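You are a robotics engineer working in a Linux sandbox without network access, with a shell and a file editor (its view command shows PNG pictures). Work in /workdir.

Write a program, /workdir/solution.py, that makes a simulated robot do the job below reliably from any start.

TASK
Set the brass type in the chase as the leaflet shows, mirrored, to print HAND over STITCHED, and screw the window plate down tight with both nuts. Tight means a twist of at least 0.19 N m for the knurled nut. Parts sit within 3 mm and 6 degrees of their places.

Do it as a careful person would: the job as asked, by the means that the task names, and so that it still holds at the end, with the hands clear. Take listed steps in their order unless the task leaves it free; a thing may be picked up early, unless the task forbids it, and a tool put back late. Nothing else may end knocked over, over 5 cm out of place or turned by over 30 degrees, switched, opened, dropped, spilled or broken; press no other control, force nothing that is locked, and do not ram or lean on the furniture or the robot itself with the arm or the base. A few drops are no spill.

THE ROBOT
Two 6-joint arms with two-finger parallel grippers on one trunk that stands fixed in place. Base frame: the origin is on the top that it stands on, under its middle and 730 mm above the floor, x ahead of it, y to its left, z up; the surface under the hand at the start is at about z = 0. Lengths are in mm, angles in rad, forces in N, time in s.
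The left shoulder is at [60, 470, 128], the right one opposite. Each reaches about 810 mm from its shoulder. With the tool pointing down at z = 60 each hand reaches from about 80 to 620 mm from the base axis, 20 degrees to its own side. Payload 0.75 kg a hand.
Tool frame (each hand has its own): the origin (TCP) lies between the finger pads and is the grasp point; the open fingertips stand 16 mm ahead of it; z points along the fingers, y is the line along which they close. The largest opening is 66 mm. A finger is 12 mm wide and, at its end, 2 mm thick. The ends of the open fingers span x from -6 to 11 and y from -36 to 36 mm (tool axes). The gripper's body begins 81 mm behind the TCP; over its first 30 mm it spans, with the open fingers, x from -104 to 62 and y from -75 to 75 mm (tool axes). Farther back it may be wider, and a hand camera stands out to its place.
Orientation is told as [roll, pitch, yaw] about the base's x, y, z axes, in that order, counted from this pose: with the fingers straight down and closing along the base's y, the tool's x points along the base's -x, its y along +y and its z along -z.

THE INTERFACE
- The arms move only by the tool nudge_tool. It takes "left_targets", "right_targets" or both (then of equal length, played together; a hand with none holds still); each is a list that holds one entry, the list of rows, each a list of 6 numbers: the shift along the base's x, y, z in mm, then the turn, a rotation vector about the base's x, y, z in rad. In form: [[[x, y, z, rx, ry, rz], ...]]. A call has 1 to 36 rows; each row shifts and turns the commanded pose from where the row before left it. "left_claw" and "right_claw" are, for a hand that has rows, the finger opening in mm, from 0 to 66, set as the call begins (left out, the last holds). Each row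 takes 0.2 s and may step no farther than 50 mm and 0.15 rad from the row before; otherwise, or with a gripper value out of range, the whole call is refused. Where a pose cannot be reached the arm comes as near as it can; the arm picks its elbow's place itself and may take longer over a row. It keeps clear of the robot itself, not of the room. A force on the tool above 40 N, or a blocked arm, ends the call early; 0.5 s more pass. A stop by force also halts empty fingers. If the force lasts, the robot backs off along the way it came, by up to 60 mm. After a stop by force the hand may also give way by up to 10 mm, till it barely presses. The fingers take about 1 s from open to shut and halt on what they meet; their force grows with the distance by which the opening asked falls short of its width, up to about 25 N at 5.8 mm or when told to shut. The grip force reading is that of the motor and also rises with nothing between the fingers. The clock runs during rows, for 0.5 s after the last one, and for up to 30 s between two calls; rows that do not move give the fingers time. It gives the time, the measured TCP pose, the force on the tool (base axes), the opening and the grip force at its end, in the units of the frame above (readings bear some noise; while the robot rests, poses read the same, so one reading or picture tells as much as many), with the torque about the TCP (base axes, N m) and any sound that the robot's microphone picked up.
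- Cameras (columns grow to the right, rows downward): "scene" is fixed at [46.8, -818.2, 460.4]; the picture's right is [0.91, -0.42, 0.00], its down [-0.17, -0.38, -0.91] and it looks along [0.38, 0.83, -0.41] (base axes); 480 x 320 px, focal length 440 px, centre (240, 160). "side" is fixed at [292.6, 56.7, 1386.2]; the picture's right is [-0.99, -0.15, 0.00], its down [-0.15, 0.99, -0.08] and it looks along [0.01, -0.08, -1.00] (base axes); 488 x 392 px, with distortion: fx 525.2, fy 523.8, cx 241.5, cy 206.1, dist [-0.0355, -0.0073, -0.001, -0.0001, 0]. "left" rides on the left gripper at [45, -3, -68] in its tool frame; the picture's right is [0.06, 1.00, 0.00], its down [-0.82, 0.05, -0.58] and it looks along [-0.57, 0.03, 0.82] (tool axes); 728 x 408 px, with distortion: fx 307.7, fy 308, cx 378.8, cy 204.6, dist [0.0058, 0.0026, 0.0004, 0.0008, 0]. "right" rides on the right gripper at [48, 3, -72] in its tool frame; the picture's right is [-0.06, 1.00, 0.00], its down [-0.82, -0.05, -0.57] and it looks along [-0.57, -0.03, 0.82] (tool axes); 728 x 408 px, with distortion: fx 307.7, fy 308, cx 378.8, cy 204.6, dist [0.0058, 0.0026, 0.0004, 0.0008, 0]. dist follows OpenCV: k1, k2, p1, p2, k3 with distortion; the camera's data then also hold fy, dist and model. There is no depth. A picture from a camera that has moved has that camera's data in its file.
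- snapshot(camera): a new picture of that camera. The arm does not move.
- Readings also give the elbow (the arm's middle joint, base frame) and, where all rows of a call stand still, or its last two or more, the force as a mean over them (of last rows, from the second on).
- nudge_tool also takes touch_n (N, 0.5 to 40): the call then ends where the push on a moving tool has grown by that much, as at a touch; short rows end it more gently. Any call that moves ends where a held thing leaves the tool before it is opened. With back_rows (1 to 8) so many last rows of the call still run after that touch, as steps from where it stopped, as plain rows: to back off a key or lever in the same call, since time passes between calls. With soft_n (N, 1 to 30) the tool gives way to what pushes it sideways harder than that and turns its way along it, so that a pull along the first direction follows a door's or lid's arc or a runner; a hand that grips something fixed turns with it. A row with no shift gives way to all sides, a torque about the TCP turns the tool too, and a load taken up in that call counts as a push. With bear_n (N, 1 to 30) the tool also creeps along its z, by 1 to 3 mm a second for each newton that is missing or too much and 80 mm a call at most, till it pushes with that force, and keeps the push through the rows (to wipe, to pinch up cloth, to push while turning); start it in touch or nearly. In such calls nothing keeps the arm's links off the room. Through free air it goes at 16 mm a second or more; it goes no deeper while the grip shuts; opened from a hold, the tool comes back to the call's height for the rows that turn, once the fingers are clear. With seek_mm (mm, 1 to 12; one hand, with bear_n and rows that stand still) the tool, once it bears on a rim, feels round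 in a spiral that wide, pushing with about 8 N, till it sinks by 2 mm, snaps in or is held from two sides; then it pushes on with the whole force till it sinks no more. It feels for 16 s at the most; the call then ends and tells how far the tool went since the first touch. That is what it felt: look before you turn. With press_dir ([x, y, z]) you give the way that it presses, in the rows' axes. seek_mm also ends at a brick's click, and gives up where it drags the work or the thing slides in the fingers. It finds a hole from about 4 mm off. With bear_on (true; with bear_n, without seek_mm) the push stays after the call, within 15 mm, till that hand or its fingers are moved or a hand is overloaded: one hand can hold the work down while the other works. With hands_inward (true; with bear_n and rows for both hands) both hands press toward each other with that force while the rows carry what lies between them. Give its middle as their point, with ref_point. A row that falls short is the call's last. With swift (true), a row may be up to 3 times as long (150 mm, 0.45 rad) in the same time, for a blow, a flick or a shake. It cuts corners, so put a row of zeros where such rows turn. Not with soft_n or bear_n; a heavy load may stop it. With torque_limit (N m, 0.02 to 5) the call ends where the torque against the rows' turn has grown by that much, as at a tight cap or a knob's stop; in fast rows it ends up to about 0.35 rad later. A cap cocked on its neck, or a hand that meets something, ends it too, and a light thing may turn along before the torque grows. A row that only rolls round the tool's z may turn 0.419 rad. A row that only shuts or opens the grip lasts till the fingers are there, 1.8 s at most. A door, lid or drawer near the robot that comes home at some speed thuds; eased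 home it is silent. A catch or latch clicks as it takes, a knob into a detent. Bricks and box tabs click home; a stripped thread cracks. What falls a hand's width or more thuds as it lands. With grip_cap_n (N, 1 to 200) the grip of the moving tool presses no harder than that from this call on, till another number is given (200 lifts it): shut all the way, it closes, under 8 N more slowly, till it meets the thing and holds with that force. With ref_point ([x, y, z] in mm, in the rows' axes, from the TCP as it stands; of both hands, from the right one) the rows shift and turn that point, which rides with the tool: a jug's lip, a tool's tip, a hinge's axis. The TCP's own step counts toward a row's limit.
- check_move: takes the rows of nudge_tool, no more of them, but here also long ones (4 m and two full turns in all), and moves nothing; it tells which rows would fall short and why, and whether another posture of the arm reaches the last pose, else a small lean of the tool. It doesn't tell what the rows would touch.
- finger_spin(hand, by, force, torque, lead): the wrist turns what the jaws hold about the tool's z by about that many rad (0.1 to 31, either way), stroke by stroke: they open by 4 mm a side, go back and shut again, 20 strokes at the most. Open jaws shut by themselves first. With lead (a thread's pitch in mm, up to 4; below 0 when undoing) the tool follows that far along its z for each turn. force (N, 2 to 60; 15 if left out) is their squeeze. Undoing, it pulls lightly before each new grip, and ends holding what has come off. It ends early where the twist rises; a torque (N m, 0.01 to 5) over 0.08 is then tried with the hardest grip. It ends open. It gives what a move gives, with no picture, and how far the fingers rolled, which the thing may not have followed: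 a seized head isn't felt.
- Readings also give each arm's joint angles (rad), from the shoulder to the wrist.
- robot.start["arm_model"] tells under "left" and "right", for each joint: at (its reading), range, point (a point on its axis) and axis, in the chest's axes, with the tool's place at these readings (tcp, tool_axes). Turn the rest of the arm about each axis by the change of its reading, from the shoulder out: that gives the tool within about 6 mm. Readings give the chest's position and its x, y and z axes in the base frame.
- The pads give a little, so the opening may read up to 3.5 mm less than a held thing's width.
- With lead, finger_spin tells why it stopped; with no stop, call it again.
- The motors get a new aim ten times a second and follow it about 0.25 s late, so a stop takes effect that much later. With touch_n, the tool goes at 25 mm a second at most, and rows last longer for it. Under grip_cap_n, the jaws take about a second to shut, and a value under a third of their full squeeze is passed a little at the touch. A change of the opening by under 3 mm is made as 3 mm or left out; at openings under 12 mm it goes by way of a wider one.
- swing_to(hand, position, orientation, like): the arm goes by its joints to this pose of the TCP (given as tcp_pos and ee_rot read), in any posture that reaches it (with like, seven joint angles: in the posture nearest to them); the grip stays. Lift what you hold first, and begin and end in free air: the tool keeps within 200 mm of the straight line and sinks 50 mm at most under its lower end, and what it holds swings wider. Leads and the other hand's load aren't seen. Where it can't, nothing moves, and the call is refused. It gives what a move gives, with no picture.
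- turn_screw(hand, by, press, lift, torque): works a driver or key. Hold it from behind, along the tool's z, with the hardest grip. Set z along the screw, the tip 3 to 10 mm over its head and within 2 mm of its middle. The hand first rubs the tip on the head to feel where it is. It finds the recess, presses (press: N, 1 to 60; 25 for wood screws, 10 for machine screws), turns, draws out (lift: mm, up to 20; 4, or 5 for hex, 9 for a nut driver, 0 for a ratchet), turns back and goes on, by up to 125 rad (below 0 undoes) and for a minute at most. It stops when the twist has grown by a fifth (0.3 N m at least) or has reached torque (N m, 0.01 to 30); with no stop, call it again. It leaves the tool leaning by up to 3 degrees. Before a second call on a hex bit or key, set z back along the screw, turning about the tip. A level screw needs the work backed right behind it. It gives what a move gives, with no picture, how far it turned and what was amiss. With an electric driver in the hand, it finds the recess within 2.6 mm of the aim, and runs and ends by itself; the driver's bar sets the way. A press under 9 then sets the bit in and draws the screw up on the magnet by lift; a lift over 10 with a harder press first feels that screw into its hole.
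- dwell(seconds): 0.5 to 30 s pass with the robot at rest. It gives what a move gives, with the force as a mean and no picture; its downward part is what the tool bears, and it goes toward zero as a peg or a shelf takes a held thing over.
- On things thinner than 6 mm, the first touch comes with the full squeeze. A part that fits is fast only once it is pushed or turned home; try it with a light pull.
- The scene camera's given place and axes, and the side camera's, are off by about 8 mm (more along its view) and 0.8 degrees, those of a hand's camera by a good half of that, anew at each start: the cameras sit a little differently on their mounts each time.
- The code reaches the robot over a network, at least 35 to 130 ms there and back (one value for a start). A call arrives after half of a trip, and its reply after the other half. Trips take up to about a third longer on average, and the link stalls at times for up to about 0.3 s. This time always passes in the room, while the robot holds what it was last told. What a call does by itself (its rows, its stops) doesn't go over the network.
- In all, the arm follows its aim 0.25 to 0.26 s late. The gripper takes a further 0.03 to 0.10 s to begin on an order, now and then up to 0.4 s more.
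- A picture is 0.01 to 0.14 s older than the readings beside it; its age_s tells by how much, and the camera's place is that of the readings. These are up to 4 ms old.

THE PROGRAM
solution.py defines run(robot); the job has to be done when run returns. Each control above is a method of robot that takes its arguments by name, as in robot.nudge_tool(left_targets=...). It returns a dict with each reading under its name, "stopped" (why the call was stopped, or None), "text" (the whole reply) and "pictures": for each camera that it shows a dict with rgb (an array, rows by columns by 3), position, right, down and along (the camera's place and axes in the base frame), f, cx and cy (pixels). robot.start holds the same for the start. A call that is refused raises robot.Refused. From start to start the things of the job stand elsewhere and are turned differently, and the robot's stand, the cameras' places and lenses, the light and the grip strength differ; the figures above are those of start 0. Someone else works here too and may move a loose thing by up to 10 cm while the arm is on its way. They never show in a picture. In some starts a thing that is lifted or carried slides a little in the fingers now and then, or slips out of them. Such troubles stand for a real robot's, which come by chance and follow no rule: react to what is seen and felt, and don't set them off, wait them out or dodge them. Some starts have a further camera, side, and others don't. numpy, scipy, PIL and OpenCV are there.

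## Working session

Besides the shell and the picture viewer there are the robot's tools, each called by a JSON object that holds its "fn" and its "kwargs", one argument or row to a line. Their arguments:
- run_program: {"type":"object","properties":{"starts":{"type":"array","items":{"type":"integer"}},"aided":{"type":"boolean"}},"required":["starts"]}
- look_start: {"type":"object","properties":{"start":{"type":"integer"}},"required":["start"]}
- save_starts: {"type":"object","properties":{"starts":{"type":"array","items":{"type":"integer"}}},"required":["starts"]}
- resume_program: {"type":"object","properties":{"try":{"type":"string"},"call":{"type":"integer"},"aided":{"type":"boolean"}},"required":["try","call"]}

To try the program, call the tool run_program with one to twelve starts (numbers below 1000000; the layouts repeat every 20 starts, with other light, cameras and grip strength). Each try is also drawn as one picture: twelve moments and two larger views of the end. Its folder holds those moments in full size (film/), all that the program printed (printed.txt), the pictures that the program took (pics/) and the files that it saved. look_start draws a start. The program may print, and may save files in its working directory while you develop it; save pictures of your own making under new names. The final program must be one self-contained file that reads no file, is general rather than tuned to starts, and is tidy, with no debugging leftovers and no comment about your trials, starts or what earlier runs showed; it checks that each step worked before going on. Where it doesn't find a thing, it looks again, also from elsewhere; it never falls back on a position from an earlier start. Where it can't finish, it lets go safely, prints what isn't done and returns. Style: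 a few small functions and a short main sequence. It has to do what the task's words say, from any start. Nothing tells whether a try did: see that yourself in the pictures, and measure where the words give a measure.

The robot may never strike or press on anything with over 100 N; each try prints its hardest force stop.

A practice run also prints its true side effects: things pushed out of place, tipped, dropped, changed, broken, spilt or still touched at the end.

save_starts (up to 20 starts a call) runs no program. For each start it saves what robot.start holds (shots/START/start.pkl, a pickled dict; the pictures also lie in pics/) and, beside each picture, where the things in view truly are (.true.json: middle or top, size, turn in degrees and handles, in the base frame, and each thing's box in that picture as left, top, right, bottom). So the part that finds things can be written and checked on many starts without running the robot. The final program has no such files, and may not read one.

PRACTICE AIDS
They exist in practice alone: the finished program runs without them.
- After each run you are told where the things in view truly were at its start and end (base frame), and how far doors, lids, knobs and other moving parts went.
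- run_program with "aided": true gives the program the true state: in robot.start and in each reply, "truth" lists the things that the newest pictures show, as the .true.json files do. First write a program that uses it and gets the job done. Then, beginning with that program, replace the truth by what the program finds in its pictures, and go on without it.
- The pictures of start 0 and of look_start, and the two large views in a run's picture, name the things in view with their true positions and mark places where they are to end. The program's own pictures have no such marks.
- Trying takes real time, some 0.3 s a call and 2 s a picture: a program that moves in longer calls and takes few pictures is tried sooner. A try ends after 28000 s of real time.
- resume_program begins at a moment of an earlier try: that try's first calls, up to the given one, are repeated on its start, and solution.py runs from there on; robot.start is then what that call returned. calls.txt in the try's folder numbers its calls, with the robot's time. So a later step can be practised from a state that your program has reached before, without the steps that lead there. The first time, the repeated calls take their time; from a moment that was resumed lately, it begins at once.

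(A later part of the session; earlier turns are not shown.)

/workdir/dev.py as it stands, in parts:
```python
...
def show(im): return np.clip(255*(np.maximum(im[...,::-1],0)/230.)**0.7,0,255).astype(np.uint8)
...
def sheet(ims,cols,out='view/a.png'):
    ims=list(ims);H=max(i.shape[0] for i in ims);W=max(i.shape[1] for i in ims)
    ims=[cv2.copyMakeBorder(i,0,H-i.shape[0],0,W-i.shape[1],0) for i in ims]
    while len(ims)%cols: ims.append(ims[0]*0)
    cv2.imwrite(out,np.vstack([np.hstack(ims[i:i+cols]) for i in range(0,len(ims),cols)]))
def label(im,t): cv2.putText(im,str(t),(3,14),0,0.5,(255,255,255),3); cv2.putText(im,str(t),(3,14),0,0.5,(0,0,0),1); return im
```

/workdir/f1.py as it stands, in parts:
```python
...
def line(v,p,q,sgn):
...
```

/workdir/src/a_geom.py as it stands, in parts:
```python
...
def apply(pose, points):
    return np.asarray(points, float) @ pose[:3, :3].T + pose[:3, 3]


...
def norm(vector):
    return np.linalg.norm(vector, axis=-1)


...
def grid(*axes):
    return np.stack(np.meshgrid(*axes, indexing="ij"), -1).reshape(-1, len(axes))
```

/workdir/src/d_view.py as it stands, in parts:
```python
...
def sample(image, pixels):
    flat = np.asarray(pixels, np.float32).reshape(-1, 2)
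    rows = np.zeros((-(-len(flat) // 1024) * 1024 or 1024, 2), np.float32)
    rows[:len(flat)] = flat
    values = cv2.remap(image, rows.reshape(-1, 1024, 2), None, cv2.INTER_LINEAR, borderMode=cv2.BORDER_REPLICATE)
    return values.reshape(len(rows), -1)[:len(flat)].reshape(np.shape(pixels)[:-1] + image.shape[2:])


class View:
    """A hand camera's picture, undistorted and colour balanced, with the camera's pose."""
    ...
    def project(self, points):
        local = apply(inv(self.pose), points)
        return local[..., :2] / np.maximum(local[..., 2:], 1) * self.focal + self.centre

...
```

```bash
cd /workdir && cat src/a_geom.py src/b_shapes.py src/d_view.py
```

```text
import cv2
import numpy as np
from scipy.spatial.transform import Rotation

PI = np.pi
X, Y, Z = np.eye(3)
HANDS = ("left", "right")


# ---------------------------------------------------------------- geometry

def rot(vector):
    return cv2.Rodrigues(np.asarray(vector, float))[0]


def rotvec(matrix):
    return Rotation.from_matrix(matrix[:3, :3]).as_rotvec()


def frame(axes=np.eye(3), origin=(0, 0, 0)):
    pose = np.eye(4)
    pose[:3, :3], pose[:3, 3] = axes, origin
    return pose


def shift(x=0.0, y=0.0, z=0.0):
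    return frame(origin=(x, y, z))


def turn(vector):
    return frame(rot(vector))


def inv(pose):
    return frame(pose[:3, :3].T, -pose[:3, :3].T @ pose[:3, 3])


def apply(pose, points):
    return np.asarray(points, float) @ pose[:3, :3].T + pose[:3, 3]


def moved(pose, step):
    """The pose shifted by step[:3] and turned by step[3:] about its origin, in base axes."""
    return frame(rot(step[3:]) @ pose[:3, :3], pose[:3, 3] + step[:3])


def between(a, b):
    """The step that takes pose a to pose b."""
    return np.r_[b[:3, 3] - a[:3, 3], rotvec(b[:3, :3] @ a[:3, :3].T)]


def norm(vector):
    return np.linalg.norm(vector, axis=-1)


def unit(vector):
    return vector / np.maximum(norm(vector), 1e-9)[..., None]


def heading(pose):
    return np.arctan2(pose[1, 0], pose[0, 0])


def upright(x, y, z, yaw):
    return frame(rot(Z * yaw), (x, y, z))


def grid(*axes):
    return np.stack(np.meshgrid(*axes, indexing="ij"), -1).reshape(-1, len(axes))


# ---------------------------------------------------------------- shapes

# An edge between two materials shows in the first colour channel in which their levels differ.
CHANNELS = np.array([[-.33, -.33, -.33], [.5, .5, -1], [1, -.5, -.5], [-1.5, 2, -.5], [.33, .33, .33]])
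DARK, GOLD, RED, GREEN, LIGHT = range(5)
GROUND, BRASS, GILT, INK, STEEL, PIT, ALLOY, BLACK = range(8)
LEVELS = np.array([[0, 0, 0, 1, 1], [0, 1, 0, 0, 0], [0, 1, 0, 0, 1], [0, 0, 0, 0, 1],
                   [0, 0, 0, 0, 1], [0, 0, 0, 0, 0], [0, 0, 0, 0, 2], [1, 0, 0, 0, 0]])


def box(x0, x1, y0, y1):
    return np.array([[x0, y0], [x1, y0], [x1, y1], [x0, y1]], float)


def circle(radius, x=0.0, corners=20):
    angle = np.arange(corners) * 2 * PI / corners
    return np.c_[x + radius * np.cos(angle), radius * np.sin(angle)]


def along(a, b, step):
    """Points on a segment, clear of its ends, each with the segment's direction."""
    length = norm(b - a)
    count = max(1, int(length / step))
    share = (np.arange(count) + 0.5) / count
    return np.c_[a + share[:, None] * (b - a), np.tile((b - a) / length, (count, 1))]


def outline(polygon, z, step):
    ring = np.c_[polygon, np.full(len(polygon), z)]
    return np.vstack([along(a, b, step) for a, b in zip(ring, np.roll(ring, -1, 0))])


class Shape:
    """Upright prisms (polygon, bottom, top, top material, side material) and marks on level faces."""

    def __init__(self, prisms, step):
        self.parts, edges = [], []
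        for polygon, low, high, top, side in prisms:
            sides = np.c_[unit(np.roll(polygon, -1, 0) - polygon) @ [[0, -1], [1, 0]], np.zeros(len(polygon))]
            offsets = np.r_[(sides[:, :2] * polygon).sum(1), high, -low]
            self.parts.append((np.vstack([sides, Z, -Z]), offsets, np.r_[[side] * len(polygon), top, side]))
            edges += [outline(polygon, low, step), outline(polygon, high, step)]
            edges += [along(np.r_[p, low], np.r_[p, high], step) for p in polygon]
        self.edges = np.vstack(edges)
        self.radius = norm(self.edges[:, :3]).max() + step
        self.marks = np.zeros((0, 7))

    def mark(self, points, channel):
        """Add an outline whose channel is higher on its left, seen from the side that +z points to."""
        self.marks = np.vstack([self.marks, np.c_[points, np.full(len(points), channel)]])
        return self


def cast(eye, rays, bodies):
    """Distance to the first surface along each ray, and its material."""
    depth, material = np.full(len(rays), 1e4), np.full(len(rays), GROUND)
    for shape, pose in bodies:
        to_middle = pose[:3, 3] - eye
        near = np.flatnonzero(to_middle @ to_middle - (rays @ to_middle) ** 2 < shape.radius ** 2)
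        if not len(near):
            continue
        start, local = apply(inv(pose), eye), rays[near] @ pose[:3, :3]
        for normals, offsets, materials in shape.parts:
            slope = local @ normals.T
            reach = (offsets - normals @ start) / np.where(abs(slope) < 1e-9, 1e-9, slope)
            entries = np.where(slope < 0, reach, -1e9)
            face, entry = entries.argmax(1), entries.max(1)
            hit = (entry < np.where(slope >= 0, reach, 1e9).min(1)) & (entry > 0) & (entry < depth[near])
            lit = np.where((materials == BRASS) & (normals @ pose[2, :3] > 0.85), GILT, materials)
            depth[near[hit]], material[near[hit]] = entry[hit], lit[face[hit]]
    return depth, material


# ---------------------------------------------------------------- pictures

def sample(image, pixels):
    flat = np.asarray(pixels, np.float32).reshape(-1, 2)
    rows = np.zeros((-(-len(flat) // 1024) * 1024 or 1024, 2), np.float32)
    rows[:len(flat)] = flat
    values = cv2.remap(image, rows.reshape(-1, 1024, 2), None, cv2.INTER_LINEAR, borderMode=cv2.BORDER_REPLICATE)
    return values.reshape(len(rows), -1)[:len(flat)].reshape(np.shape(pixels)[:-1] + image.shape[2:])


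class View:
    """A hand camera's picture, undistorted and colour balanced, with the camera's pose."""

    def __init__(self, picture):
        self.focal = np.array([picture["f"], picture.get("fy", picture["f"])])
        self.centre = np.array([picture["cx"], picture["cy"]])
        matrix = np.r_[np.c_[np.diag(self.focal), self.centre], [Z]]
        rgb = cv2.undistort(picture["rgb"], matrix, np.asarray(picture.get("dist", np.zeros(5)), float))
        rgb = cv2.GaussianBlur(rgb.astype(np.float32), (0, 0), 0.6)
        few = rgb[4:-4:4, 4:-4:4].reshape(-1, 3)
        tint = few / (few.mean(1, keepdims=True) + 1)
        grey = few[(abs(tint[:, 1] - tint[:, ::2].mean(1)) < 0.08) & (abs(tint[:, 0] - tint[:, 2]) < 0.3)].mean(0)
        self.rgb = rgb * np.float32(grey.mean() / grey * 100 / np.percentile(few.mean(1), 75))
        self.light = self.rgb.mean(2)
        self.size = np.array(rgb.shape[1::-1])
        self.hidden = np.zeros(rgb.shape[:2], np.uint8)
        axes = np.array([picture["right"], picture["down"], picture["along"]]).T
        self.pose = frame(rot(rotvec(axes)), picture["position"])

    @property
    def eye(self):
        return self.pose[:3, 3]

    def project(self, points):
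        local = apply(inv(self.pose), points)
        return local[..., :2] / np.maximum(local[..., 2:], 1) * self.focal + self.centre

    def rays(self, pixels):
        flat = (np.asarray(pixels, float) - self.centre) / self.focal
        return unit(np.concatenate([flat, np.ones_like(flat[..., :1])], -1) @ self.pose[:3, :3].T)

    def on_level(self, pixels, z):
        rays = self.rays(pixels)
        return self.eye + rays * (z - self.eye[2]) / np.minimum(rays[..., 2:], -0.05)

    def shows(self, pixels):
        inside = ((pixels > 4) & (pixels < self.size - 5)).all(-1)
        return inside & (sample(self.hidden, pixels) == 0)


def expected_edges(view, shape, pose, others):
    """The shape's points that should show as edges, with the picture's normal and colour channel for each."""
    local = np.vstack([shape.edges, shape.marks[:, :6]])
    points, ways = apply(pose, local[:, :3]), local[:, 3:] @ pose[:3, :3].T
    pixels = view.project(points)
    normals = unit(view.project(points + 0.2 * ways) - pixels) @ [[0, -1], [1, 0]]
    distance = norm(points - view.eye)
    bodies = [(shape, pose), *others]
    (d0, m0), (d1, m1) = (cast(view.eye, view.rays(pixels + s * normals), bodies) for s in (0.7, -0.7))
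    clear = cast(view.eye, view.rays(pixels), bodies)[0] > distance - 0.3
    contrast = LEVELS[m0] - LEVELS[m1]
    channel = (contrast != 0).argmax(1)
    sign = np.sign(contrast[np.arange(len(points)), channel])
    sign[np.minimum(abs(d0 - distance), abs(d1 - distance)) > 4] = 0
    count = len(shape.edges)
    channel[count:] = shape.marks[:, 6]
    sign[count:] = (view.eye - points[count:]) @ pose[:3, 2] > 0.25 * distance[count:]
    keep = (sign != 0) & clear & view.shows(pixels)
    return local[keep, :3], (normals * sign[:, None])[keep], channel[keep]


def find_edges(view, pixels, normals, channel, span):
    """Offset along each normal of the clearest step in colour within the span, and whether it is one."""
    offsets = np.arange(-span - 1, span + 1.01, 0.5)
    sideways = normals @ [[0, 1], [-1, 0]]
    spots = pixels[:, None] + normals[:, None] * offsets[:, None]
    colour = np.mean([sample(view.rgb, spots + s * sideways[:, None]) for s in (-1.5, 0, 1.5)], 0)
    profile = np.einsum("nkc,nc->nk", colour, CHANNELS[channel])
    rise, middles = profile[:, 3:] - profile[:, :-3], (offsets[3:] + offsets[:-3]) / 2
    best = np.clip((rise * (1 - 0.4 * (middles / (span + 1)) ** 2)).argmax(1), 1, len(middles) - 2)
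    a, b, c = (rise[np.arange(len(best)), best + k] for k in (-1, 0, 1))
    offset = middles[best] + 0.25 * np.clip((a - c) / np.minimum(a - 2 * b + c, -1e-6), -2, 2)
    strong = b > 3 + 0.04 * colour.mean((1, 2))
    return offset, strong & view.shows(pixels + normals * offset[:, None])


def fit(view, shape, guess, spread, others=(), spans=(5, 3, 2, 2), start=None):
    """Move the shape onto its edges in the picture. The spread is that of the guess, in base axes.

    Returns the pose, the share of the expected edge points that were found, and their number.
    """
    pose, stiffness = (guess if start is None else start), np.diag(1 / np.square(spread, dtype=float))
    for span in spans:
        local, normals, channel = expected_edges(view, shape, pose, others)
        if len(local) < 12:
            return pose, 0.0, 0
        pixels = view.project(apply(pose, local))
        offset, valid = find_edges(view, pixels, normals, channel, span)
        targets = pixels + normals * offset[:, None]
        for scale in (span / 2, span / 4, span / 5):
            points = apply(pose, local)
            pixels = view.project(points)
            error = ((targets - pixels) * normals).sum(1)
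            slope = np.stack([((view.project(points + 0.1 * a) - pixels) * normals).sum(1) for a in (X, Y, Z)], 1) * 10
            jacobian = np.c_[slope, np.cross(points - pose[:3, 3], slope)]
            weighted = jacobian.T * (valid / (1 + (error / scale) ** 2) / max(1, scale) ** 2)
            pull = weighted @ error + stiffness @ between(pose, guess)
            pose = moved(pose, np.linalg.solve(weighted @ jacobian + stiffness, pull))
    found = valid & (abs(error) < 0.8)
    return pose, found.mean(), found.sum()
```

```bash
cd /workdir && cat dev.py kin.py base1.py f2.py b2.py solution.py
```

```text
import glob,pickle,time
for _f in sorted(glob.glob('/workdir/src/[a-w]_*.py')): exec(compile(open(_f).read(),_f,'exec'))
np.set_printoptions(precision=2,suppress=True,linewidth=190)
def show(im): return np.clip(255*(np.maximum(im[...,::-1],0)/230.)**0.7,0,255).astype(np.uint8)
def draw(v,bodies,box=None,sc=4,others=()):
    if box is None:
        c=v.project(bodies[0][1][:3,3]).astype(int); box=(c[0]-45,c[1]-45,c[0]+45,c[1]+45)
    x0,y0,x1,y1=box; im=cv2.copyMakeBorder(show(v.rgb),300,300,300,300,0)[max(0,y0+300):y1+300,max(0,x0+300):x1+300]
    if im.shape[:2]!=(y1-y0,x1-x0): im=np.zeros((y1-y0,x1-x0,3),np.uint8)
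    im=cv2.resize(im,None,fx=sc,fy=sc,interpolation=cv2.INTER_CUBIC)
    for i,(sh,p) in enumerate(bodies):
        l,n,ch=expected_edges(v,sh,p,[b for j,b in enumerate(bodies) if j!=i]+list(others))
        for u,c in zip((v.project(apply(p,l))-[x0,y0]+.5)*sc-.5,ch): cv2.circle(im,tuple((u*16).astype(int)),16 if sc>1.5 else 8,[(255,255,0),(255,0,0),(0,255,255),(0,255,0),(0,0,255)][c],-1,cv2.LINE_AA,4)
    return im
def sheet(ims,cols,out='view/a.png'):
    ims=list(ims);H=max(i.shape[0] for i in ims);W=max(i.shape[1] for i in ims)
    ims=[cv2.copyMakeBorder(i,0,H-i.shape[0],0,W-i.shape[1],0) for i in ims]
    while len(ims)%cols: ims.append(ims[0]*0)
    cv2.imwrite(out,np.vstack([np.hstack(ims[i:i+cols]) for i in range(0,len(ims),cols)]))
def label(im,t): cv2.putText(im,str(t),(3,14),0,0.5,(255,255,255),3); cv2.putText(im,str(t),(3,14),0,0.5,(0,0,0),1); return im
import numpy as np
from scipy.spatial.transform import Rotation as Rot
R0=np.diag([-1.,1,-1])
def rpy(r,p,y): return Rot.from_euler('xyz',[r,p,y]).as_matrix()@R0
def T(R=np.eye(3),p=(0,0,0)):
    M=np.eye(4); M[:3,:3]=R; M[:3,3]=p; return M
def rv(v): return Rot.from_rotvec(v).as_matrix()
def log(R): return Rot.from_matrix(R).as_rotvec()
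IDX=[0,1,3,4,5,6]
class Kin:
    def __init__(s,start,h):
        m=start['arm_model'][h]; c=np.array(start['chest position'])
        s.at=np.array(m['at'])[IDX]; s.pt=np.array(m['point'])[IDX]+c
        s.ax=np.array(m['axis'])[IDX]; s.ax/=np.linalg.norm(s.ax,axis=1)[:,None]
        s.rng=np.array(m['range'])[IDX]
        s.M=T(Rot.from_matrix(np.array(m['tool_axes']).T).as_matrix(),np.array(m['tcp'])+c)
    def fk(s,q,jac=False):
        A=np.eye(4); P=[];W=[]
        for a,p,d in zip(s.ax,s.pt,q-s.at):
            W.append(A[:3,:3]@a); P.append(A[:3,:3]@p+A[:3,3])
            R=rv(a*d); A=A@T(R,p-R@p)
        X=A@s.M
        if not jac: return X
        W=np.array(W);P=np.array(P)
        return X,np.vstack([np.cross(W,X[:3,3]-P).T,W.T])
    def ik(s,X,q):
        q=np.array(q,float); w=np.array([1,1,1,200,200,200.])
        for i in range(60):
            Y,J=s.fk(q,True); e=np.r_[X[:3,3]-Y[:3,3],log(X[:3,:3]@Y[:3,:3].T)]*w
            if np.linalg.norm(e)<1e-4: break
            J=J*w[:,None]; d=np.linalg.solve(J.T@J+np.eye(6)*1,J.T@e); q+=d*min(1,0.3/np.abs(d).max())
        return q,np.linalg.norm(e)
def pose(r,h): return T(rpy(*r[h+'_ee_rot']),r[h+'_tcp_pos'])
def joints(r,h): return np.array(r[h+'_joint angles'])[IDX]
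import pickle, time
class Bot:
    def __init__(s,robot):
        s.r=robot; s.last=robot.start; s.L=[]; s.k={h:Kin(robot.start,h) for h in('left','right')}
        s.cmd={h:pose(robot.start,h) for h in('left','right')}
        s.rec('start',robot.start)
    def rec(s,kind,o,**k):
        s.L.append(dict(kind=kind,cmd={h:c.copy() for h,c in s.cmd.items()},o=o,**k))
    def save(s): pickle.dump(s.L,open('log.pkl','wb'))
    def swing(s,h,p,e):
        s.last=s.r.swing_to(hand=h,position=list(map(float,p)),orientation=list(map(float,e))); s.cmd[h]=T(rpy(*e),p); s.rec('swing',s.last,h=h)
    def path(s,h,Xs,step=45,astep=0.14,**k):
        rows=[];A=s.cmd[h]
        for X in Xs:
            d=X[:3,3]-A[:3,3]; w=log(X[:3,:3]@A[:3,:3].T)
            n=int(max(1,np.ceil(np.linalg.norm(d)/step),np.ceil(np.linalg.norm(w)/astep)))
            rows+=[list(map(float,np.r_[d,w]/n))]*n; A=X
        s.last=s.r.nudge_tool(**{h+'_targets':[rows]},**k); s.cmd[h]=A.copy(); s.rec('move',s.last,h=h,k=k)
        ex=[l for l in s.last['text'].split('\n') if ':' not in l or not l.startswith(('left_','right_','chest','time','left joints','right joints'))]
        if ex or s.last['stopped']: print(len(s.L)-1,s.last['stopped'],ex)
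    def go(s,h,p,e,**k): s.path(h,[T(rpy(*e),p)],**k)
    def snap(s,c,tag=''):
        o=s.r.snapshot(camera=c); s.rec('snap',o,h=c,rd=s.last,tag=tag)
from vis0 import *
from scipy.optimize import least_squares
NOM={'left':T(rv([-0.4900,-0.4618,1.4594]),[47.6,-2.9,-71.7]),'right':T(rv([-0.4688,-0.4977,1.5735]),[47.6,2.9,-71.6])}
def fmodel(g,op):
    # g: yA,dxB,dzB,yB,dx1,dy1,dx3,dy3  (A is at x=0,z=0)
    E=[]
    for s in(-1,1):
        m=np.array([1,s,1.]); A=np.array([0,op/2+g[0],0]); B=np.array([g[1],op/2+g[3],g[2]])
        for a,b,n,k,u0 in((A,A+[g[4],g[5],-25],(1,0,0.4),14,0.15),(A,B,(0,-1,0.0),10,0.2),(B,B+[g[6],g[7],-30],(0,-1,0),24,0.1)):
            d=(b-a)/np.linalg.norm(b-a)
            E+=[((a+(b-a)*u)*m,d*m,np.array(n)*m,'Y') for u in np.linspace(u0,0.85 if k==10 else 1,k)]
    return pack(E)
def Mof(h,x): # finger frame in camera; x: A relative to the camera in tool axes, rot
    Rm=rv(x[3:])@NOM[h][:3,:3]; return T(Rm.T,Rm.T@x[:3])
def coarse(v,h,g,op):
    P,D,N,ch=fmodel(g,op); P=P[::2];N=N[::2]; Y=cv2.GaussianBlur(v.ch['lum'],(0,0),1.5); best=None
    G=np.stack(np.meshgrid(np.arange(-52,-20,1.),np.arange(-16,17,1.),np.arange(70,110,1.5)),-1).reshape(-1,1,3)
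    M=T(NOM[h][:3,:3].T)
    sc=np.minimum(samp(Y,v.proj(P+G+N*0.9,M))-samp(Y,v.proj(P+G-N*0.9,M)),0.5).mean(1)
    return np.r_[G[sc.argmax(),0],0,0,0],sc.max()
if __name__=='__main__':
  D={}
  for s in (5,10,13,16):
    L=pickle.load(open(f'runs/006_start{s}/log.pkl','rb'))
    for l in L:
        if l['kind']=='snap' and l['tag'].startswith('op'):
            v=View(l['o']['pictures'][l['h']]); v.ch['Y']=v.Y/100; D.setdefault((s,l['h']),[]).append((l['rd'][l['h']+'_opening'],v))
  # initial lines from picked pixels
  v=D[5,'left'][0][1]; x=np.array([-40,3,87,0,0,0.])
  def f(y):
      M=Mof('left',np.r_[y[:3],0,0,0]); r=[]
      for s,A,B,a,b in((-1,(265,116),(270,148),(100,143),(200,305)),(1,(501,129),(493,160),(640,178),(560,318))):
          m=np.array([1,s,1]); A3=np.array([0,33,0.]);B3=np.array([-10,33,-.3])
          r+=list(v.proj(A3*m,M)-A)+list(v.proj(B3*m,M)-B)
          for p,d,u in((A3,[y[3],y[4],-25],a),(B3,[y[5],y[6],-30],b)):
              p0,p1=v.proj(p*m,M),v.proj((p+d)*m,M); t=(p1-p0)/np.linalg.norm(p1-p0); w=u-p0; r.append(t[0]*w[1]-t[1]*w[0])
      return np.r_[r,(y[6]-3)*3,(y[4]-4)*3]
  y=least_squares(f,[-40,3,87,9,4,-11,3]).x; print(y); g=np.array([0,-10,-.3,0,y[3],y[4],y[5],y[6]])
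  keys=list(D); X={k:coarse(D[k][0][1],k[1],g,D[k][0][0])[0] for k in keys}
  for rng in(8,6,4,2,2,2):
    obs={k:[measure(v,Mof(k[1],X[k]),*fmodel(g,op),rng) for op,v in D[k]] for k in keys}
    def f(z):
        r=[]
        for j,k in enumerate(keys):
            x=z[8+6*j:14+6*j]; r.append(x[3:]*60)
            for (op,v),(tg,n,ok,b) in zip(D[k],obs[k]): r.append(((v.proj(fmodel(z[:8],op)[0],Mof(k[1],x))-tg)*n).sum(1)[ok])
        return np.concatenate(r)
    r=least_squares(f,np.concatenate([g]+[X[k] for k in keys]),loss='cauchy',f_scale=0.3*rng/2,x_scale='jac',max_nfev=8); g=r.x[:8]
    for j,k in enumerate(keys): X[k]=r.x[8+6*j:14+6*j]
    print(g,np.median(abs(r.fun)))
  for k in keys: print(k,X[k][:3]+NOM[k[1]][:3,3],np.degrees(X[k][3:]))
  np.save('fg.npy',g); A=[]
  for s in range(20):
    st=pickle.load(open(f'shots/{s}/start.pkl','rb'))
    for h in('left','right'):
        v=View(st['pictures'][h]); x,sc=coarse(v,h,g,66); A.append(x[:3]+(np.linalg.inv(pose(st,h))@v.C)[:3,3]); 
        if sc<0.3: print('weak',s,h,sc)
  A=np.array(A); print(A.mean(0),A.std(0),A.min(0),A.max(0))
from dev import *
def blk(w=15,d=15,fd=20,fh=4.5,h=21.5,top=INK): return Shape([(box(-w/2,w/2,-fd/2,fd/2),0,fh,BRASS,BRASS),(box(-w/2,w/2,-d/2,d/2),fh,h,top,BRASS)],1.2)
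def mk(rgb,pose,f,c):
    v=View.__new__(View); v.rgb=rgb;v.pose=pose;v.focal=f;v.centre=c;v.light=rgb.mean(2);v.size=np.array([728,408]);v.hidden=(cv2.dilate((v.light<42).astype(np.uint8),np.ones((3,3)))*0); return v
B=pickle.load(open('blk.pkl','rb')); obs=[]
TH={s:[t for t in pickle.load(open(f'shots/{s}/start.pkl','rb')).get('truth',[])] for s in(5,10,13,16)}
TH={s:[t for t in pickle.load(open(f'runs/006_start{s}/log.pkl','rb'))[0]['o']['truth'] if 'block' in t['name'] and not t['tilt']] for s in(5,10,13,16)}
for s,h,n,rgb,pose,f,c,P,q,g in B:
    v=mk(rgb,g@inv(P)@pose,f,c)
    for t in TH[s]:
        G=upright(*t['centre'][:2],t['foot_top_z'][0],np.radians(t['yaw'])); u=v.project(G[:3,3]+Z*12); d=norm(G[:3,3]-v.eye)
        if d>215 or not(25<u[1]<380 and 30<u[0]<700) or (u[1]>100 and abs(u[0]-379)>70+(u[1]-150)*0.3): continue
        sh=blk(h=19,top=BRASS) if 'blank' in t['name'] else blk(); best=None
        for dx,dy in grid([-3,0,3],[-3,0,3]):
            Q,qq,nn=fit(v,sh,G,[8,8,5,.03,.03,.08],spans=(6,4,2,2),start=shift(dx,dy)@G)
            if best is None or qq>best[1]: best=Q,qq
        if best[1]>0.68: obs.append([t['name'],v,best[0],np.degrees(np.arccos(unit(v.eye-G[:3,3])[2]))])
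print(len(obs),np.histogram([o[3] for o in obs],[0,10,20,30,40,50,70])[0])
p=np.array([15,15,20,4.5,21.5,19.])
def shp(p,n): return blk(*p[:4],h=p[5],top=BRASS) if 'blank' in n else blk(*p[:5])
for it in range(5):
    H=np.zeros((6,6));b=np.zeros(6);qs=[]
    for o in obs:
        n,v,P,_=o; sh=shp(p,n); P,q,_=fit(v,sh,P,[8,8,5,.03,.03,.08],spans=(2,2)); o[2]=P; qs.append(q)
        l,nr,ch=expected_edges(v,sh,P,[]); px=v.project(apply(P,l)); e,ok=find_edges(v,px,nr,ch,1.5); pts=apply(P,l)
        sl=np.stack([((v.project(pts+0.1*a)-px)*nr).sum(1) for a in (X,Y,Z)],1)*10; J=np.c_[sl,np.cross(pts-P[:3,3],sl)]; sl=sl@P[:3,:3]
        hh=p[5] if 'blank' in n else p[4]; foot=(abs(l[:,1])>p[1]/2+.01); 
        D=np.c_[sl[:,0]*l[:,0]/p[0],sl[:,1]*l[:,1]/p[1]*~foot,sl[:,1]*np.sign(l[:,1])/2*(abs(l[:,1])>p[2]/2-.01),sl[:,2]*(abs(l[:,2]-p[3])<.01),sl[:,2]*(l[:,2]>hh-.01)*('blank' not in n),sl[:,2]*(l[:,2]>hh-.01)*('blank' in n)]
        w=ok/(1+(e/.4)**2); A=J.T*w@J+np.diag([0,0,0,1e3,1e3,0]); K=np.eye(len(e))*w-(J*w[:,None])@np.linalg.solve(A,J.T*w)
        H+=D.T@K@D; b+=D.T@K@e
    H[2,2]+=1e6; p=p+np.linalg.solve(H,b); print(p,np.mean(qs))
pickle.dump([(n,v.rgb,v.pose,v.focal,v.centre,P,a) for n,v,P,a in obs],open('blk2.pkl','wb'))
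sheet([label(draw(v,[(shp(p,n),P)],sc=3),'%d'%a) for n,v,P,a in sorted(obs,key=lambda o:-o[3])[8:32:2]],6)
import numpy as np
from scipy.spatial.transform import Rotation as Rot
R0=np.diag([-1.,1,-1])
def rpy(r,p,y): return Rot.from_euler('xyz',[r,p,y]).as_matrix()@R0
def T(R=np.eye(3),p=(0,0,0)):
    M=np.eye(4); M[:3,:3]=R; M[:3,3]=p; return M
def rv(v): return Rot.from_rotvec(v).as_matrix()
def log(R): return Rot.from_matrix(R).as_rotvec()
IDX=[0,1,3,4,5,6]
class Kin:
    def __init__(s,start,h):
        m=start['arm_model'][h]; c=np.array(start['chest position'])
        s.at=np.array(m['at'])[IDX]; s.pt=np.array(m['point'])[IDX]+c
        s.ax=np.array(m['axis'])[IDX]; s.ax/=np.linalg.norm(s.ax,axis=1)[:,None]
        s.rng=np.array(m['range'])[IDX]
        s.M=T(Rot.from_matrix(np.array(m['tool_axes']).T).as_matrix(),np.array(m['tcp'])+c)
    def fk(s,q,jac=False):
        A=np.eye(4); P=[];W=[]
        for a,p,d in zip(s.ax,s.pt,q-s.at):
            W.append(A[:3,:3]@a); P.append(A[:3,:3]@p+A[:3,3])
            R=rv(a*d); A=A@T(R,p-R@p)
        X=A@s.M
        if not jac: return X
        W=np.array(W);P=np.array(P)
        return X,np.vstack([np.cross(W,X[:3,3]-P).T,W.T])
    def ik(s,X,q):
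        q=np.array(q,float); w=np.array([1,1,1,200,200,200.])
        for i in range(60):
            Y,J=s.fk(q,True); e=np.r_[X[:3,3]-Y[:3,3],log(X[:3,:3]@Y[:3,:3].T)]*w
            if np.linalg.norm(e)<1e-4: break
            J=J*w[:,None]; d=np.linalg.solve(J.T@J+np.eye(6)*1,J.T@e); q+=d*min(1,0.3/np.abs(d).max())
        return q,np.linalg.norm(e)
def pose(r,h): return T(rpy(*r[h+'_ee_rot']),r[h+'_tcp_pos'])
def joints(r,h): return np.array(r[h+'_joint angles'])[IDX]
import pickle, time
class Bot:
    def __init__(s,robot):
        s.r=robot; s.last=robot.start; s.L=[]; s.k={h:Kin(robot.start,h) for h in('left','right')}
        s.cmd={h:pose(robot.start,h) for h in('left','right')}
        s.rec('start',robot.start)
    def rec(s,kind,o,**k):
        s.L.append(dict(kind=kind,cmd={h:c.copy() for h,c in s.cmd.items()},o=o,**k))
    def save(s): pickle.dump(s.L,open('log.pkl','wb'))
    def swing(s,h,p,e):
        s.last=s.r.swing_to(hand=h,position=list(map(float,p)),orientation=list(map(float,e))); s.cmd[h]=T(rpy(*e),p); s.rec('swing',s.last,h=h)
    def path(s,h,Xs,step=45,astep=0.14,**k):
        rows=[];A=s.cmd[h]
        for X in Xs:
            d=X[:3,3]-A[:3,3]; w=log(X[:3,:3]@A[:3,:3].T)
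            n=int(max(1,np.ceil(np.linalg.norm(d)/step),np.ceil(np.linalg.norm(w)/astep)))
            rows+=[list(map(float,np.r_[d,w]/n))]*n; A=X
        s.last=s.r.nudge_tool(**{h+'_targets':[rows]},**k); s.cmd[h]=A.copy(); s.rec('move',s.last,h=h,k=k)
        ex=[l for l in s.last['text'].split('\n') if ':' not in l or not l.startswith(('left_','right_','chest','time','left joints','right joints'))]
        if ex or s.last['stopped']: print(len(s.L)-1,s.last['stopped'],ex)
    def go(s,h,p,e,**k): s.path(h,[T(rpy(*e),p)],**k)
    def snap(s,c,tag=''):
        o=s.r.snapshot(camera=c); s.rec('snap',o,h=c,rd=s.last,tag=tag)
def run(robot):
    b=Bot(robot); P=np.pi
    things=[t for t in robot.start['truth'] if 'block' in t['name']]
    b.swing('right',[250,-380,220],[0,0,0]); b.swing('left',[250,380,220],[0,0,0])
    for h,s in(('left',1),('right',-1)):
        for x,y in[(120,310),(120,120),(230,70),(340,90),(350,310),(230,310)]:
            b.go(h,[x,s*y,170],[0,0.1,0]); b.snap(h,'survey')
        for t in sorted(things,key=lambda t:t['centre'][1]*-s):
            c=np.array(t['centre'])
            if c[1]*s<0: continue
            sh=np.array([60,470*s]); d=c[:2]-sh; yaw=np.arctan2(d[1],d[0]); u=d/np.linalg.norm(d)
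            p=c[:2]+u*10
            if np.linalg.norm(p-sh)>560: p=sh+u*560
            b.go(h,[p[0],p[1],95],[0,0,yaw]); b.snap(h,t['name'])
        b.go(h,[200,s*250,150],[0,0,0])
        b.go(h,[110,s*200,130],[0,0.6,0])
        for op in (66,40,18):
            b.path(h,[b.cmd[h]]*4,**{h+'_claw':op}); b.snap(h,'op%d'%op)
        b.go(h,[250,s*380,220],[0,0,0],**{h+'_claw':66})
    b.save()
```

View /workdir/start0/pics/000_left.png

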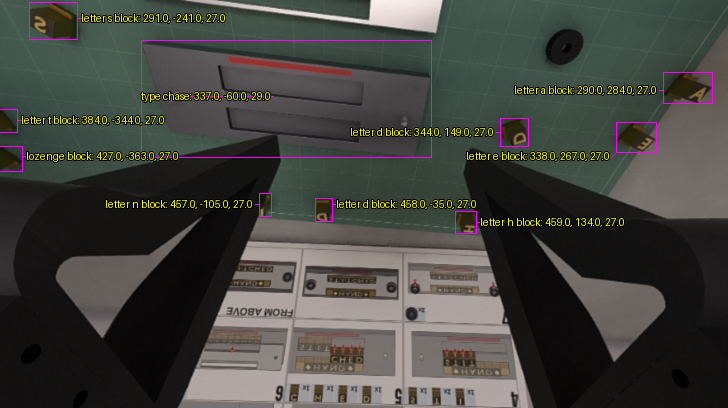

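View /workdir/start0/pics/000_side.png

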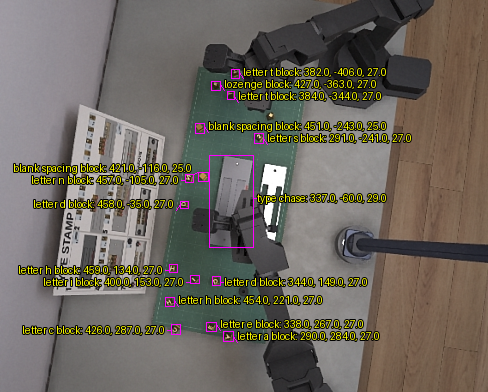

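```bash
cd /workdir && cat > gl1.py <<'EOF'
from dev import *
def mk(rgb,pose,f,c):
    v=View.__new__(View); v.rgb=rgb;v.pose=pose;v.focal=f;v.centre=c;v.light=rgb.mean(2);v.size=np.array([728,408]);v.hidden=np.zeros((408,728),np.uint8); return v
B=pickle.load(open('blk2.pkl','rb'))
D={}
g=grid(np.linspace(9,-9,181),np.linspace(-9,9,181))[:,::-1]
for n,rgb,pose,f,c,P,a in B:
    v=mk(rgb,pose,f,c); d=norm(v.eye-P[:3,3])
    im=sample(v.rgb,v.project(apply(P,np.c_[g,np.full(len(g),23.)]))).reshape(181,181,3)
    D.setdefault(n.split(' (')[0],[]).append((d,a,im))
ims=[]
for n in sorted(D):
    L=sorted(D[n],key=lambda t:t[0]+t[1]); print(n,[(int(d),int(a)) for d,a,_ in L])
    ims+=[label(show(l[2]),n[-12:]+' %d %d'%l[:2]) for l in L[:2]]
sheet(ims,8)
EOF
python3 gl1.py
```

```text
blank spacing block [(140, 14), (146, 13), (149, 12), (153, 16), (154, 16), (159, 14), (163, 15), (162, 18), (164, 17), (160, 22), (180, 29), (182, 32), (184, 32), (188, 37), (194, 40), (205, 40), (203, 44)]
letter a block [(156, 12), (164, 23), (168, 24)]
letter c block [(154, 13), (155, 14), (174, 14), (179, 29), (199, 33)]
letter d block [(146, 11), (148, 13), (153, 12), (161, 15), (160, 24), (172, 24), (171, 30), (177, 29), (191, 33), (199, 40)]
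letter e block [(144, 6), (149, 8), (164, 13), (167, 12), (164, 24)]
letter h block [(148, 13), (149, 13), (154, 9), (168, 15), (169, 15), (169, 25), (176, 24), (183, 37), (194, 32), (194, 37), (212, 36)]
letter i block [(142, 5), (154, 13), (165, 15), (192, 36), (225, 45)]
letter n block [(153, 16), (155, 14), (158, 13), (187, 33), (186, 35), (198, 39)]
letter s block [(152, 13), (154, 12), (153, 17), (158, 13), (161, 17), (158, 29), (202, 43), (207, 41)]
letter t block [(147, 12), (157, 11), (154, 15), (162, 13), (162, 14), (162, 16), (164, 15), (161, 25), (178, 26)]
lozenge block [(154, 11), (160, 15), (166, 26), (185, 32), (186, 34), (198, 34)]
```

View /workdir/view/a.png

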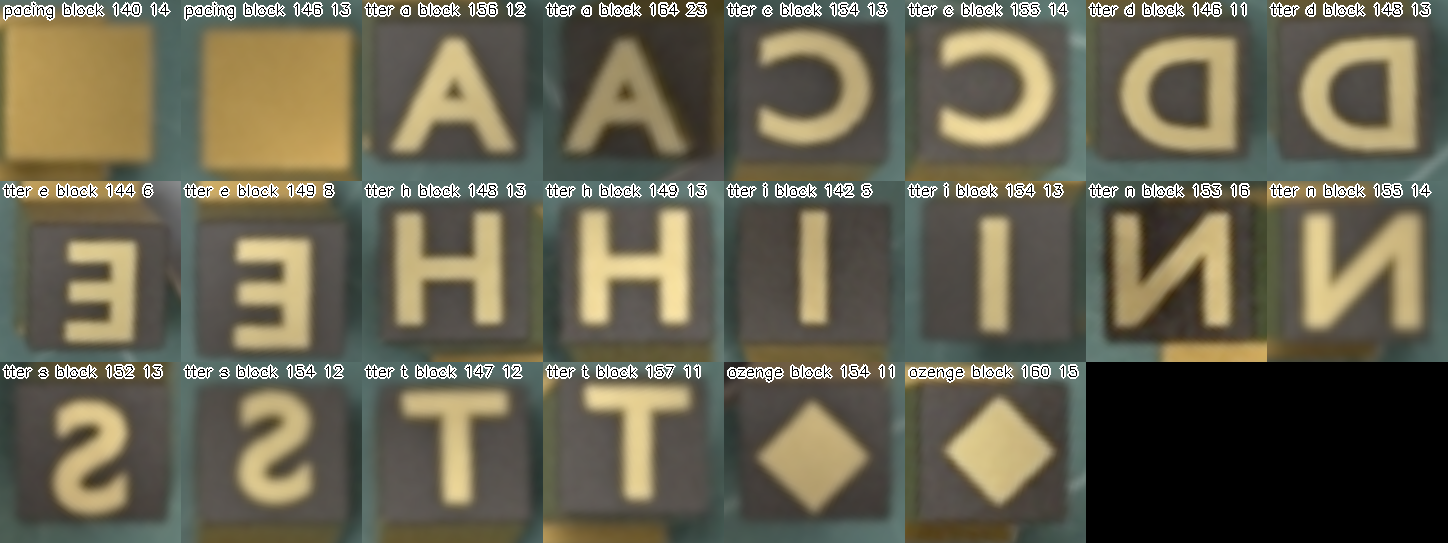

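```bash
cd /workdir && cat > gl2.py <<'EOF'
from dev import *
def mk(rgb,pose,f,c):
    v=View.__new__(View); v.rgb=rgb;v.pose=pose;v.focal=f;v.centre=c;v.light=rgb.mean(2);v.size=np.array([728,408]);v.hidden=np.zeros((408,728),np.uint8); return v
B=pickle.load(open('blk2.pkl','rb'))
D={}
g=grid(np.linspace(10,-10,201),np.linspace(-10,10,201))[:,::-1]
for n,rgb,pose,f,c,P,a in B:
    if 'blank' in n or a>27: continue
    v=mk(rgb,pose,f,c); off=np.zeros(2)
    for it in range(3):
        im=sample(v.rgb,v.project(apply(P,np.c_[g+off,np.full(len(g),23.)]))).reshape(201,201,3)
        y=im.mean(2); c0=y[40:161,40:161]; lo,hi=np.percentile(c0,15),np.percentile(c0,95)
        m=(y>(lo+hi)/2).astype(np.uint8); nl,lab,st,ce=cv2.connectedComponentsWithStats(m)
        k=np.bincount(lab[45:156,45:156][m[45:156,45:156]>0]).argmax(); x0,y0,w,h=st[k,:4]
        off+=[(x0+w/2-.5-100)/10,-(y0+h/2-.5-100)/10]
    if max(w,h)<130: D.setdefault(n,[]).append(((y-lo)/(hi-lo),im,w,h,off))
ims=[];G={}
for n in sorted(D):
    y=np.mean([d[0] for d in D[n]],0); im=np.mean([d[1] for d in D[n]],0); print(n,[(d[2],d[3]) for d in D[n]])
    big=cv2.resize(y.astype(np.float32),None,fx=2,fy=2); o=cv2.resize(show(im),None,fx=2,fy=2)
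    for k in range(-10,11,1):
        col=(0,0,255) if k==0 else (255,255,255) if k%5==0 else (120,120,120)
        ov=o.copy(); cv2.line(ov,(201+20*k,0),(201+20*k,402),col); cv2.line(ov,(0,201+20*k),(402,201+20*k),col); o=cv2.addWeighted(o,.6,ov,.4,0)
    m=(big>0.5).astype(np.uint8); m[:72]=0;m[-72:]=0;m[:,:68]=0;m[:,-68:]=0
    cs,_=cv2.findContours(m,cv2.RETR_LIST,cv2.CHAIN_APPROX_NONE)
    for c in cs:
        if len(c)<30: continue
        a=cv2.approxPolyDP(c,3.0,True)[:,0]; print('   ',[(round((x-200.5)/20,1),round((200.5-yy)/20,1)) for x,yy in a.tolist()])
        cv2.polylines(o,[a],True,(255,0,0))
    ims.append(o)
sheet(ims,4)
EOF
python3 gl2.py
```

```text
letter a block [(np.int32(117), np.int32(112)), (np.int32(117), np.int32(113)), (np.int32(117), np.int32(113))]
    [(0.0, 1.2), (0.3, 1.2), (0.7, 0.6), (0.9, 0.1), (0.7, -0.3), (-0.3, -0.4), (-0.7, 0.0), (-0.4, 0.9)]
    [(-0.6, 5.4), (-1.0, 5.0), (-5.7, -4.5), (-5.8, -5.2), (-5.2, -5.5), (-3.7, -5.4), (-2.4, -3.1), (-1.7, -2.6), (1.2, -2.5), (1.8, -2.6), (2.4, -3.1), (3.2, -4.8), (3.6, -5.3), (4.2, -5.5), (5.6, -5.4), (5.8, -5.1), (1.2, 5.1), (0.4, 5.6)]
letter c block [(np.int32(109), np.int32(111)), (np.int32(107), np.int32(111)), (np.int32(109), np.int32(112))]
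    [(-4.9, 4.8), (-5.3, 3.8), (-5.1, 2.5), (-4.6, 2.5), (-1.5, 3.4), (0.7, 3.1), (1.8, 2.5), (2.4, 1.8), (2.9, 0.8), (2.9, -0.6), (2.5, -1.6), (1.8, -2.5), (0.0, -3.3), (-1.8, -3.4), (-3.0, -3.1), (-4.6, -2.4), (-5.1, -2.4), (-5.4, -2.9), (-5.4, -4.0), (-5.0, -4.6), (-3.3, -5.3), (-1.9, -5.5), (0.3, -5.4), (1.6, -5.1), (2.9, -4.5), (4.4, -3.1), (5.2, -1.4), (5.4, 0.4), (4.8, 2.3), (3.9, 3.6), (2.2, 4.8), (-0.3, 5.5), (-2.3, 5.5)]
letter d block [(np.int32(115), np.int32(113)), (np.int32(113), np.int32(111)), (np.int32(113), np.int32(111)), (np.int32(111), np.int32(112)), (np.int32(113), np.int32(112))]
    [(-1.8, 2.6), (-0.7, 3.2), (0.5, 3.4), (2.6, 3.4), (3.0, 3.2), (3.2, -2.4), (2.9, -3.3), (0.9, -3.5), (-0.7, -3.2), (-1.6, -2.8), (-2.5, -2.0), (-3.1, -0.6), (-3.1, 0.6), (-2.7, 1.6)]
    [(-3.7, 4.0), (-5.0, 2.4), (-5.6, 0.4), (-5.4, -1.7), (-4.6, -3.1), (-3.1, -4.5), (-1.2, -5.3), (0.7, -5.5), (5.4, -5.4), (5.6, -5.1), (5.4, 5.2), (5.0, 5.5), (0.3, 5.5), (-2.0, 5.0)]
letter e block [(np.int32(74), np.int32(108)), (np.int32(74), np.int32(111)), (np.int32(75), np.int32(111)), (np.int32(69), np.int32(99)), (np.int32(77), np.int32(113))]
    [(-3.2, 5.3), (-3.5, 4.8), (-3.5, 3.8), (-3.2, 3.3), (0.4, 3.3), (1.0, 3.0), (1.2, 2.5), (1.1, 1.3), (0.7, 1.0), (-3.1, 0.9), (-3.4, 0.4), (-3.2, -0.8), (-2.8, -1.0), (0.7, -1.0), (1.1, -1.5), (1.1, -3.1), (0.6, -3.4), (-3.2, -3.4), (-3.7, -4.1), (-3.5, -5.1), (-2.4, -5.4), (3.3, -5.2), (3.5, -4.7), (3.6, 4.7), (3.4, 5.2), (2.9, 5.4)]
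letter h block [(np.int32(107), np.int32(113)), (np.int32(103), np.int32(111)), (np.int32(106), np.int32(113)), (np.int32(105), np.int32(112)), (np.int32(105), np.int32(111)), (np.int32(107), np.int32(113)), (np.int32(108), np.int32(113))]
    [(4.8, 5.4), (3.5, 5.5), (2.8, 5.3), (2.6, 4.5), (2.7, 1.7), (2.1, 1.1), (-2.5, 1.2), (-2.8, 1.7), (-2.9, 5.2), (-3.4, 5.5), (-4.5, 5.5), (-5.1, 5.1), (-5.2, -5.0), (-4.9, -5.4), (-3.3, -5.5), (-2.8, -5.2), (-2.7, -1.5), (-2.1, -1.0), (2.4, -1.2), (2.7, -1.6), (2.7, -4.8), (2.9, -5.3), (3.3, -5.5), (4.7, -5.5), (5.1, -5.2), (5.1, 4.7)]
letter i block [(np.int32(28), np.int32(113)), (np.int32(27), np.int32(111)), (np.int32(27), np.int32(112))]
    [(-0.8, 5.5), (-1.3, 4.9), (-1.3, -4.8), (-1.1, -5.3), (-0.8, -5.5), (0.8, -5.6), (1.3, -5.0), (1.3, 4.9), (0.8, 5.5)]
letter n block [(np.int32(115), np.int32(113)), (np.int32(116), np.int32(111)), (np.int32(114), np.int32(113))]
    [(-5.5, 5.1), (-5.6, -4.9), (-5.3, -5.4), (-4.5, -5.6), (-3.4, -5.3), (2.8, 1.2), (3.2, 1.2), (3.4, 0.7), (3.4, -5.2), (4.3, -5.6), (5.2, -5.5), (5.6, -5.2), (5.6, 4.8), (5.3, 5.4), (4.1, 5.4), (3.3, 5.0), (-2.9, -1.3), (-3.3, -0.8), (-3.4, 5.0), (-3.9, 5.5), (-5.2, 5.4)]
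letter s block [(np.int32(69), np.int32(111)), (np.int32(69), np.int32(111)), (np.int32(69), np.int32(109)), (np.int32(71), np.int32(111)), (np.int32(71), np.int32(110))]
    [(-1.2, 5.4), (-3.0, 4.6), (-3.2, 3.9), (-3.1, 2.5), (-2.7, 2.4), (-1.4, 3.2), (-0.3, 3.4), (0.7, 3.2), (1.0, 2.5), (0.5, 1.7), (-1.7, 0.4), (-2.9, -0.7), (-3.4, -2.0), (-3.4, -3.2), (-2.9, -4.3), (-1.6, -5.2), (-0.1, -5.5), (1.2, -5.4), (3.3, -4.4), (3.3, -2.1), (2.9, -2.1), (1.7, -3.1), (0.5, -3.5), (-0.7, -3.3), (-1.2, -2.5), (-0.6, -1.6), (2.9, 0.8), (3.4, 2.1), (3.4, 3.1), (2.9, 4.1), (1.9, 5.0), (0.5, 5.4)]
letter t block [(np.int32(104), np.int32(110)), (np.int32(105), np.int32(113)), (np.int32(103), np.int32(113)), (np.int32(103), np.int32(111)), (np.int32(101), np.int32(112)), (np.int32(103), np.int32(114)), (np.int32(105), np.int32(118)), (np.int32(106), np.int32(114)), (np.int32(103), np.int32(111))]
    [(-4.9, 5.4), (-5.1, 5.0), (-5.1, 3.9), (-4.8, 3.5), (-1.7, 3.4), (-1.3, 3.0), (-1.2, -5.0), (-0.7, -5.6), (0.9, -5.5), (1.3, -4.9), (1.3, 2.9), (1.8, 3.4), (4.9, 3.5), (5.1, 3.9), (5.0, 5.1), (4.5, 5.4)]
lozenge block [(np.int32(103), np.int32(103)), (np.int32(105), np.int32(105)), (np.int32(105), np.int32(105))]
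    [(-0.0, 5.2), (-0.6, 5.0), (-4.3, 1.2), (-5.2, -0.1), (-4.9, -0.7), (-0.9, -4.7), (0.2, -5.2), (5.1, -0.5), (5.2, 0.1), (4.9, 0.6), (1.2, 4.4)]
```

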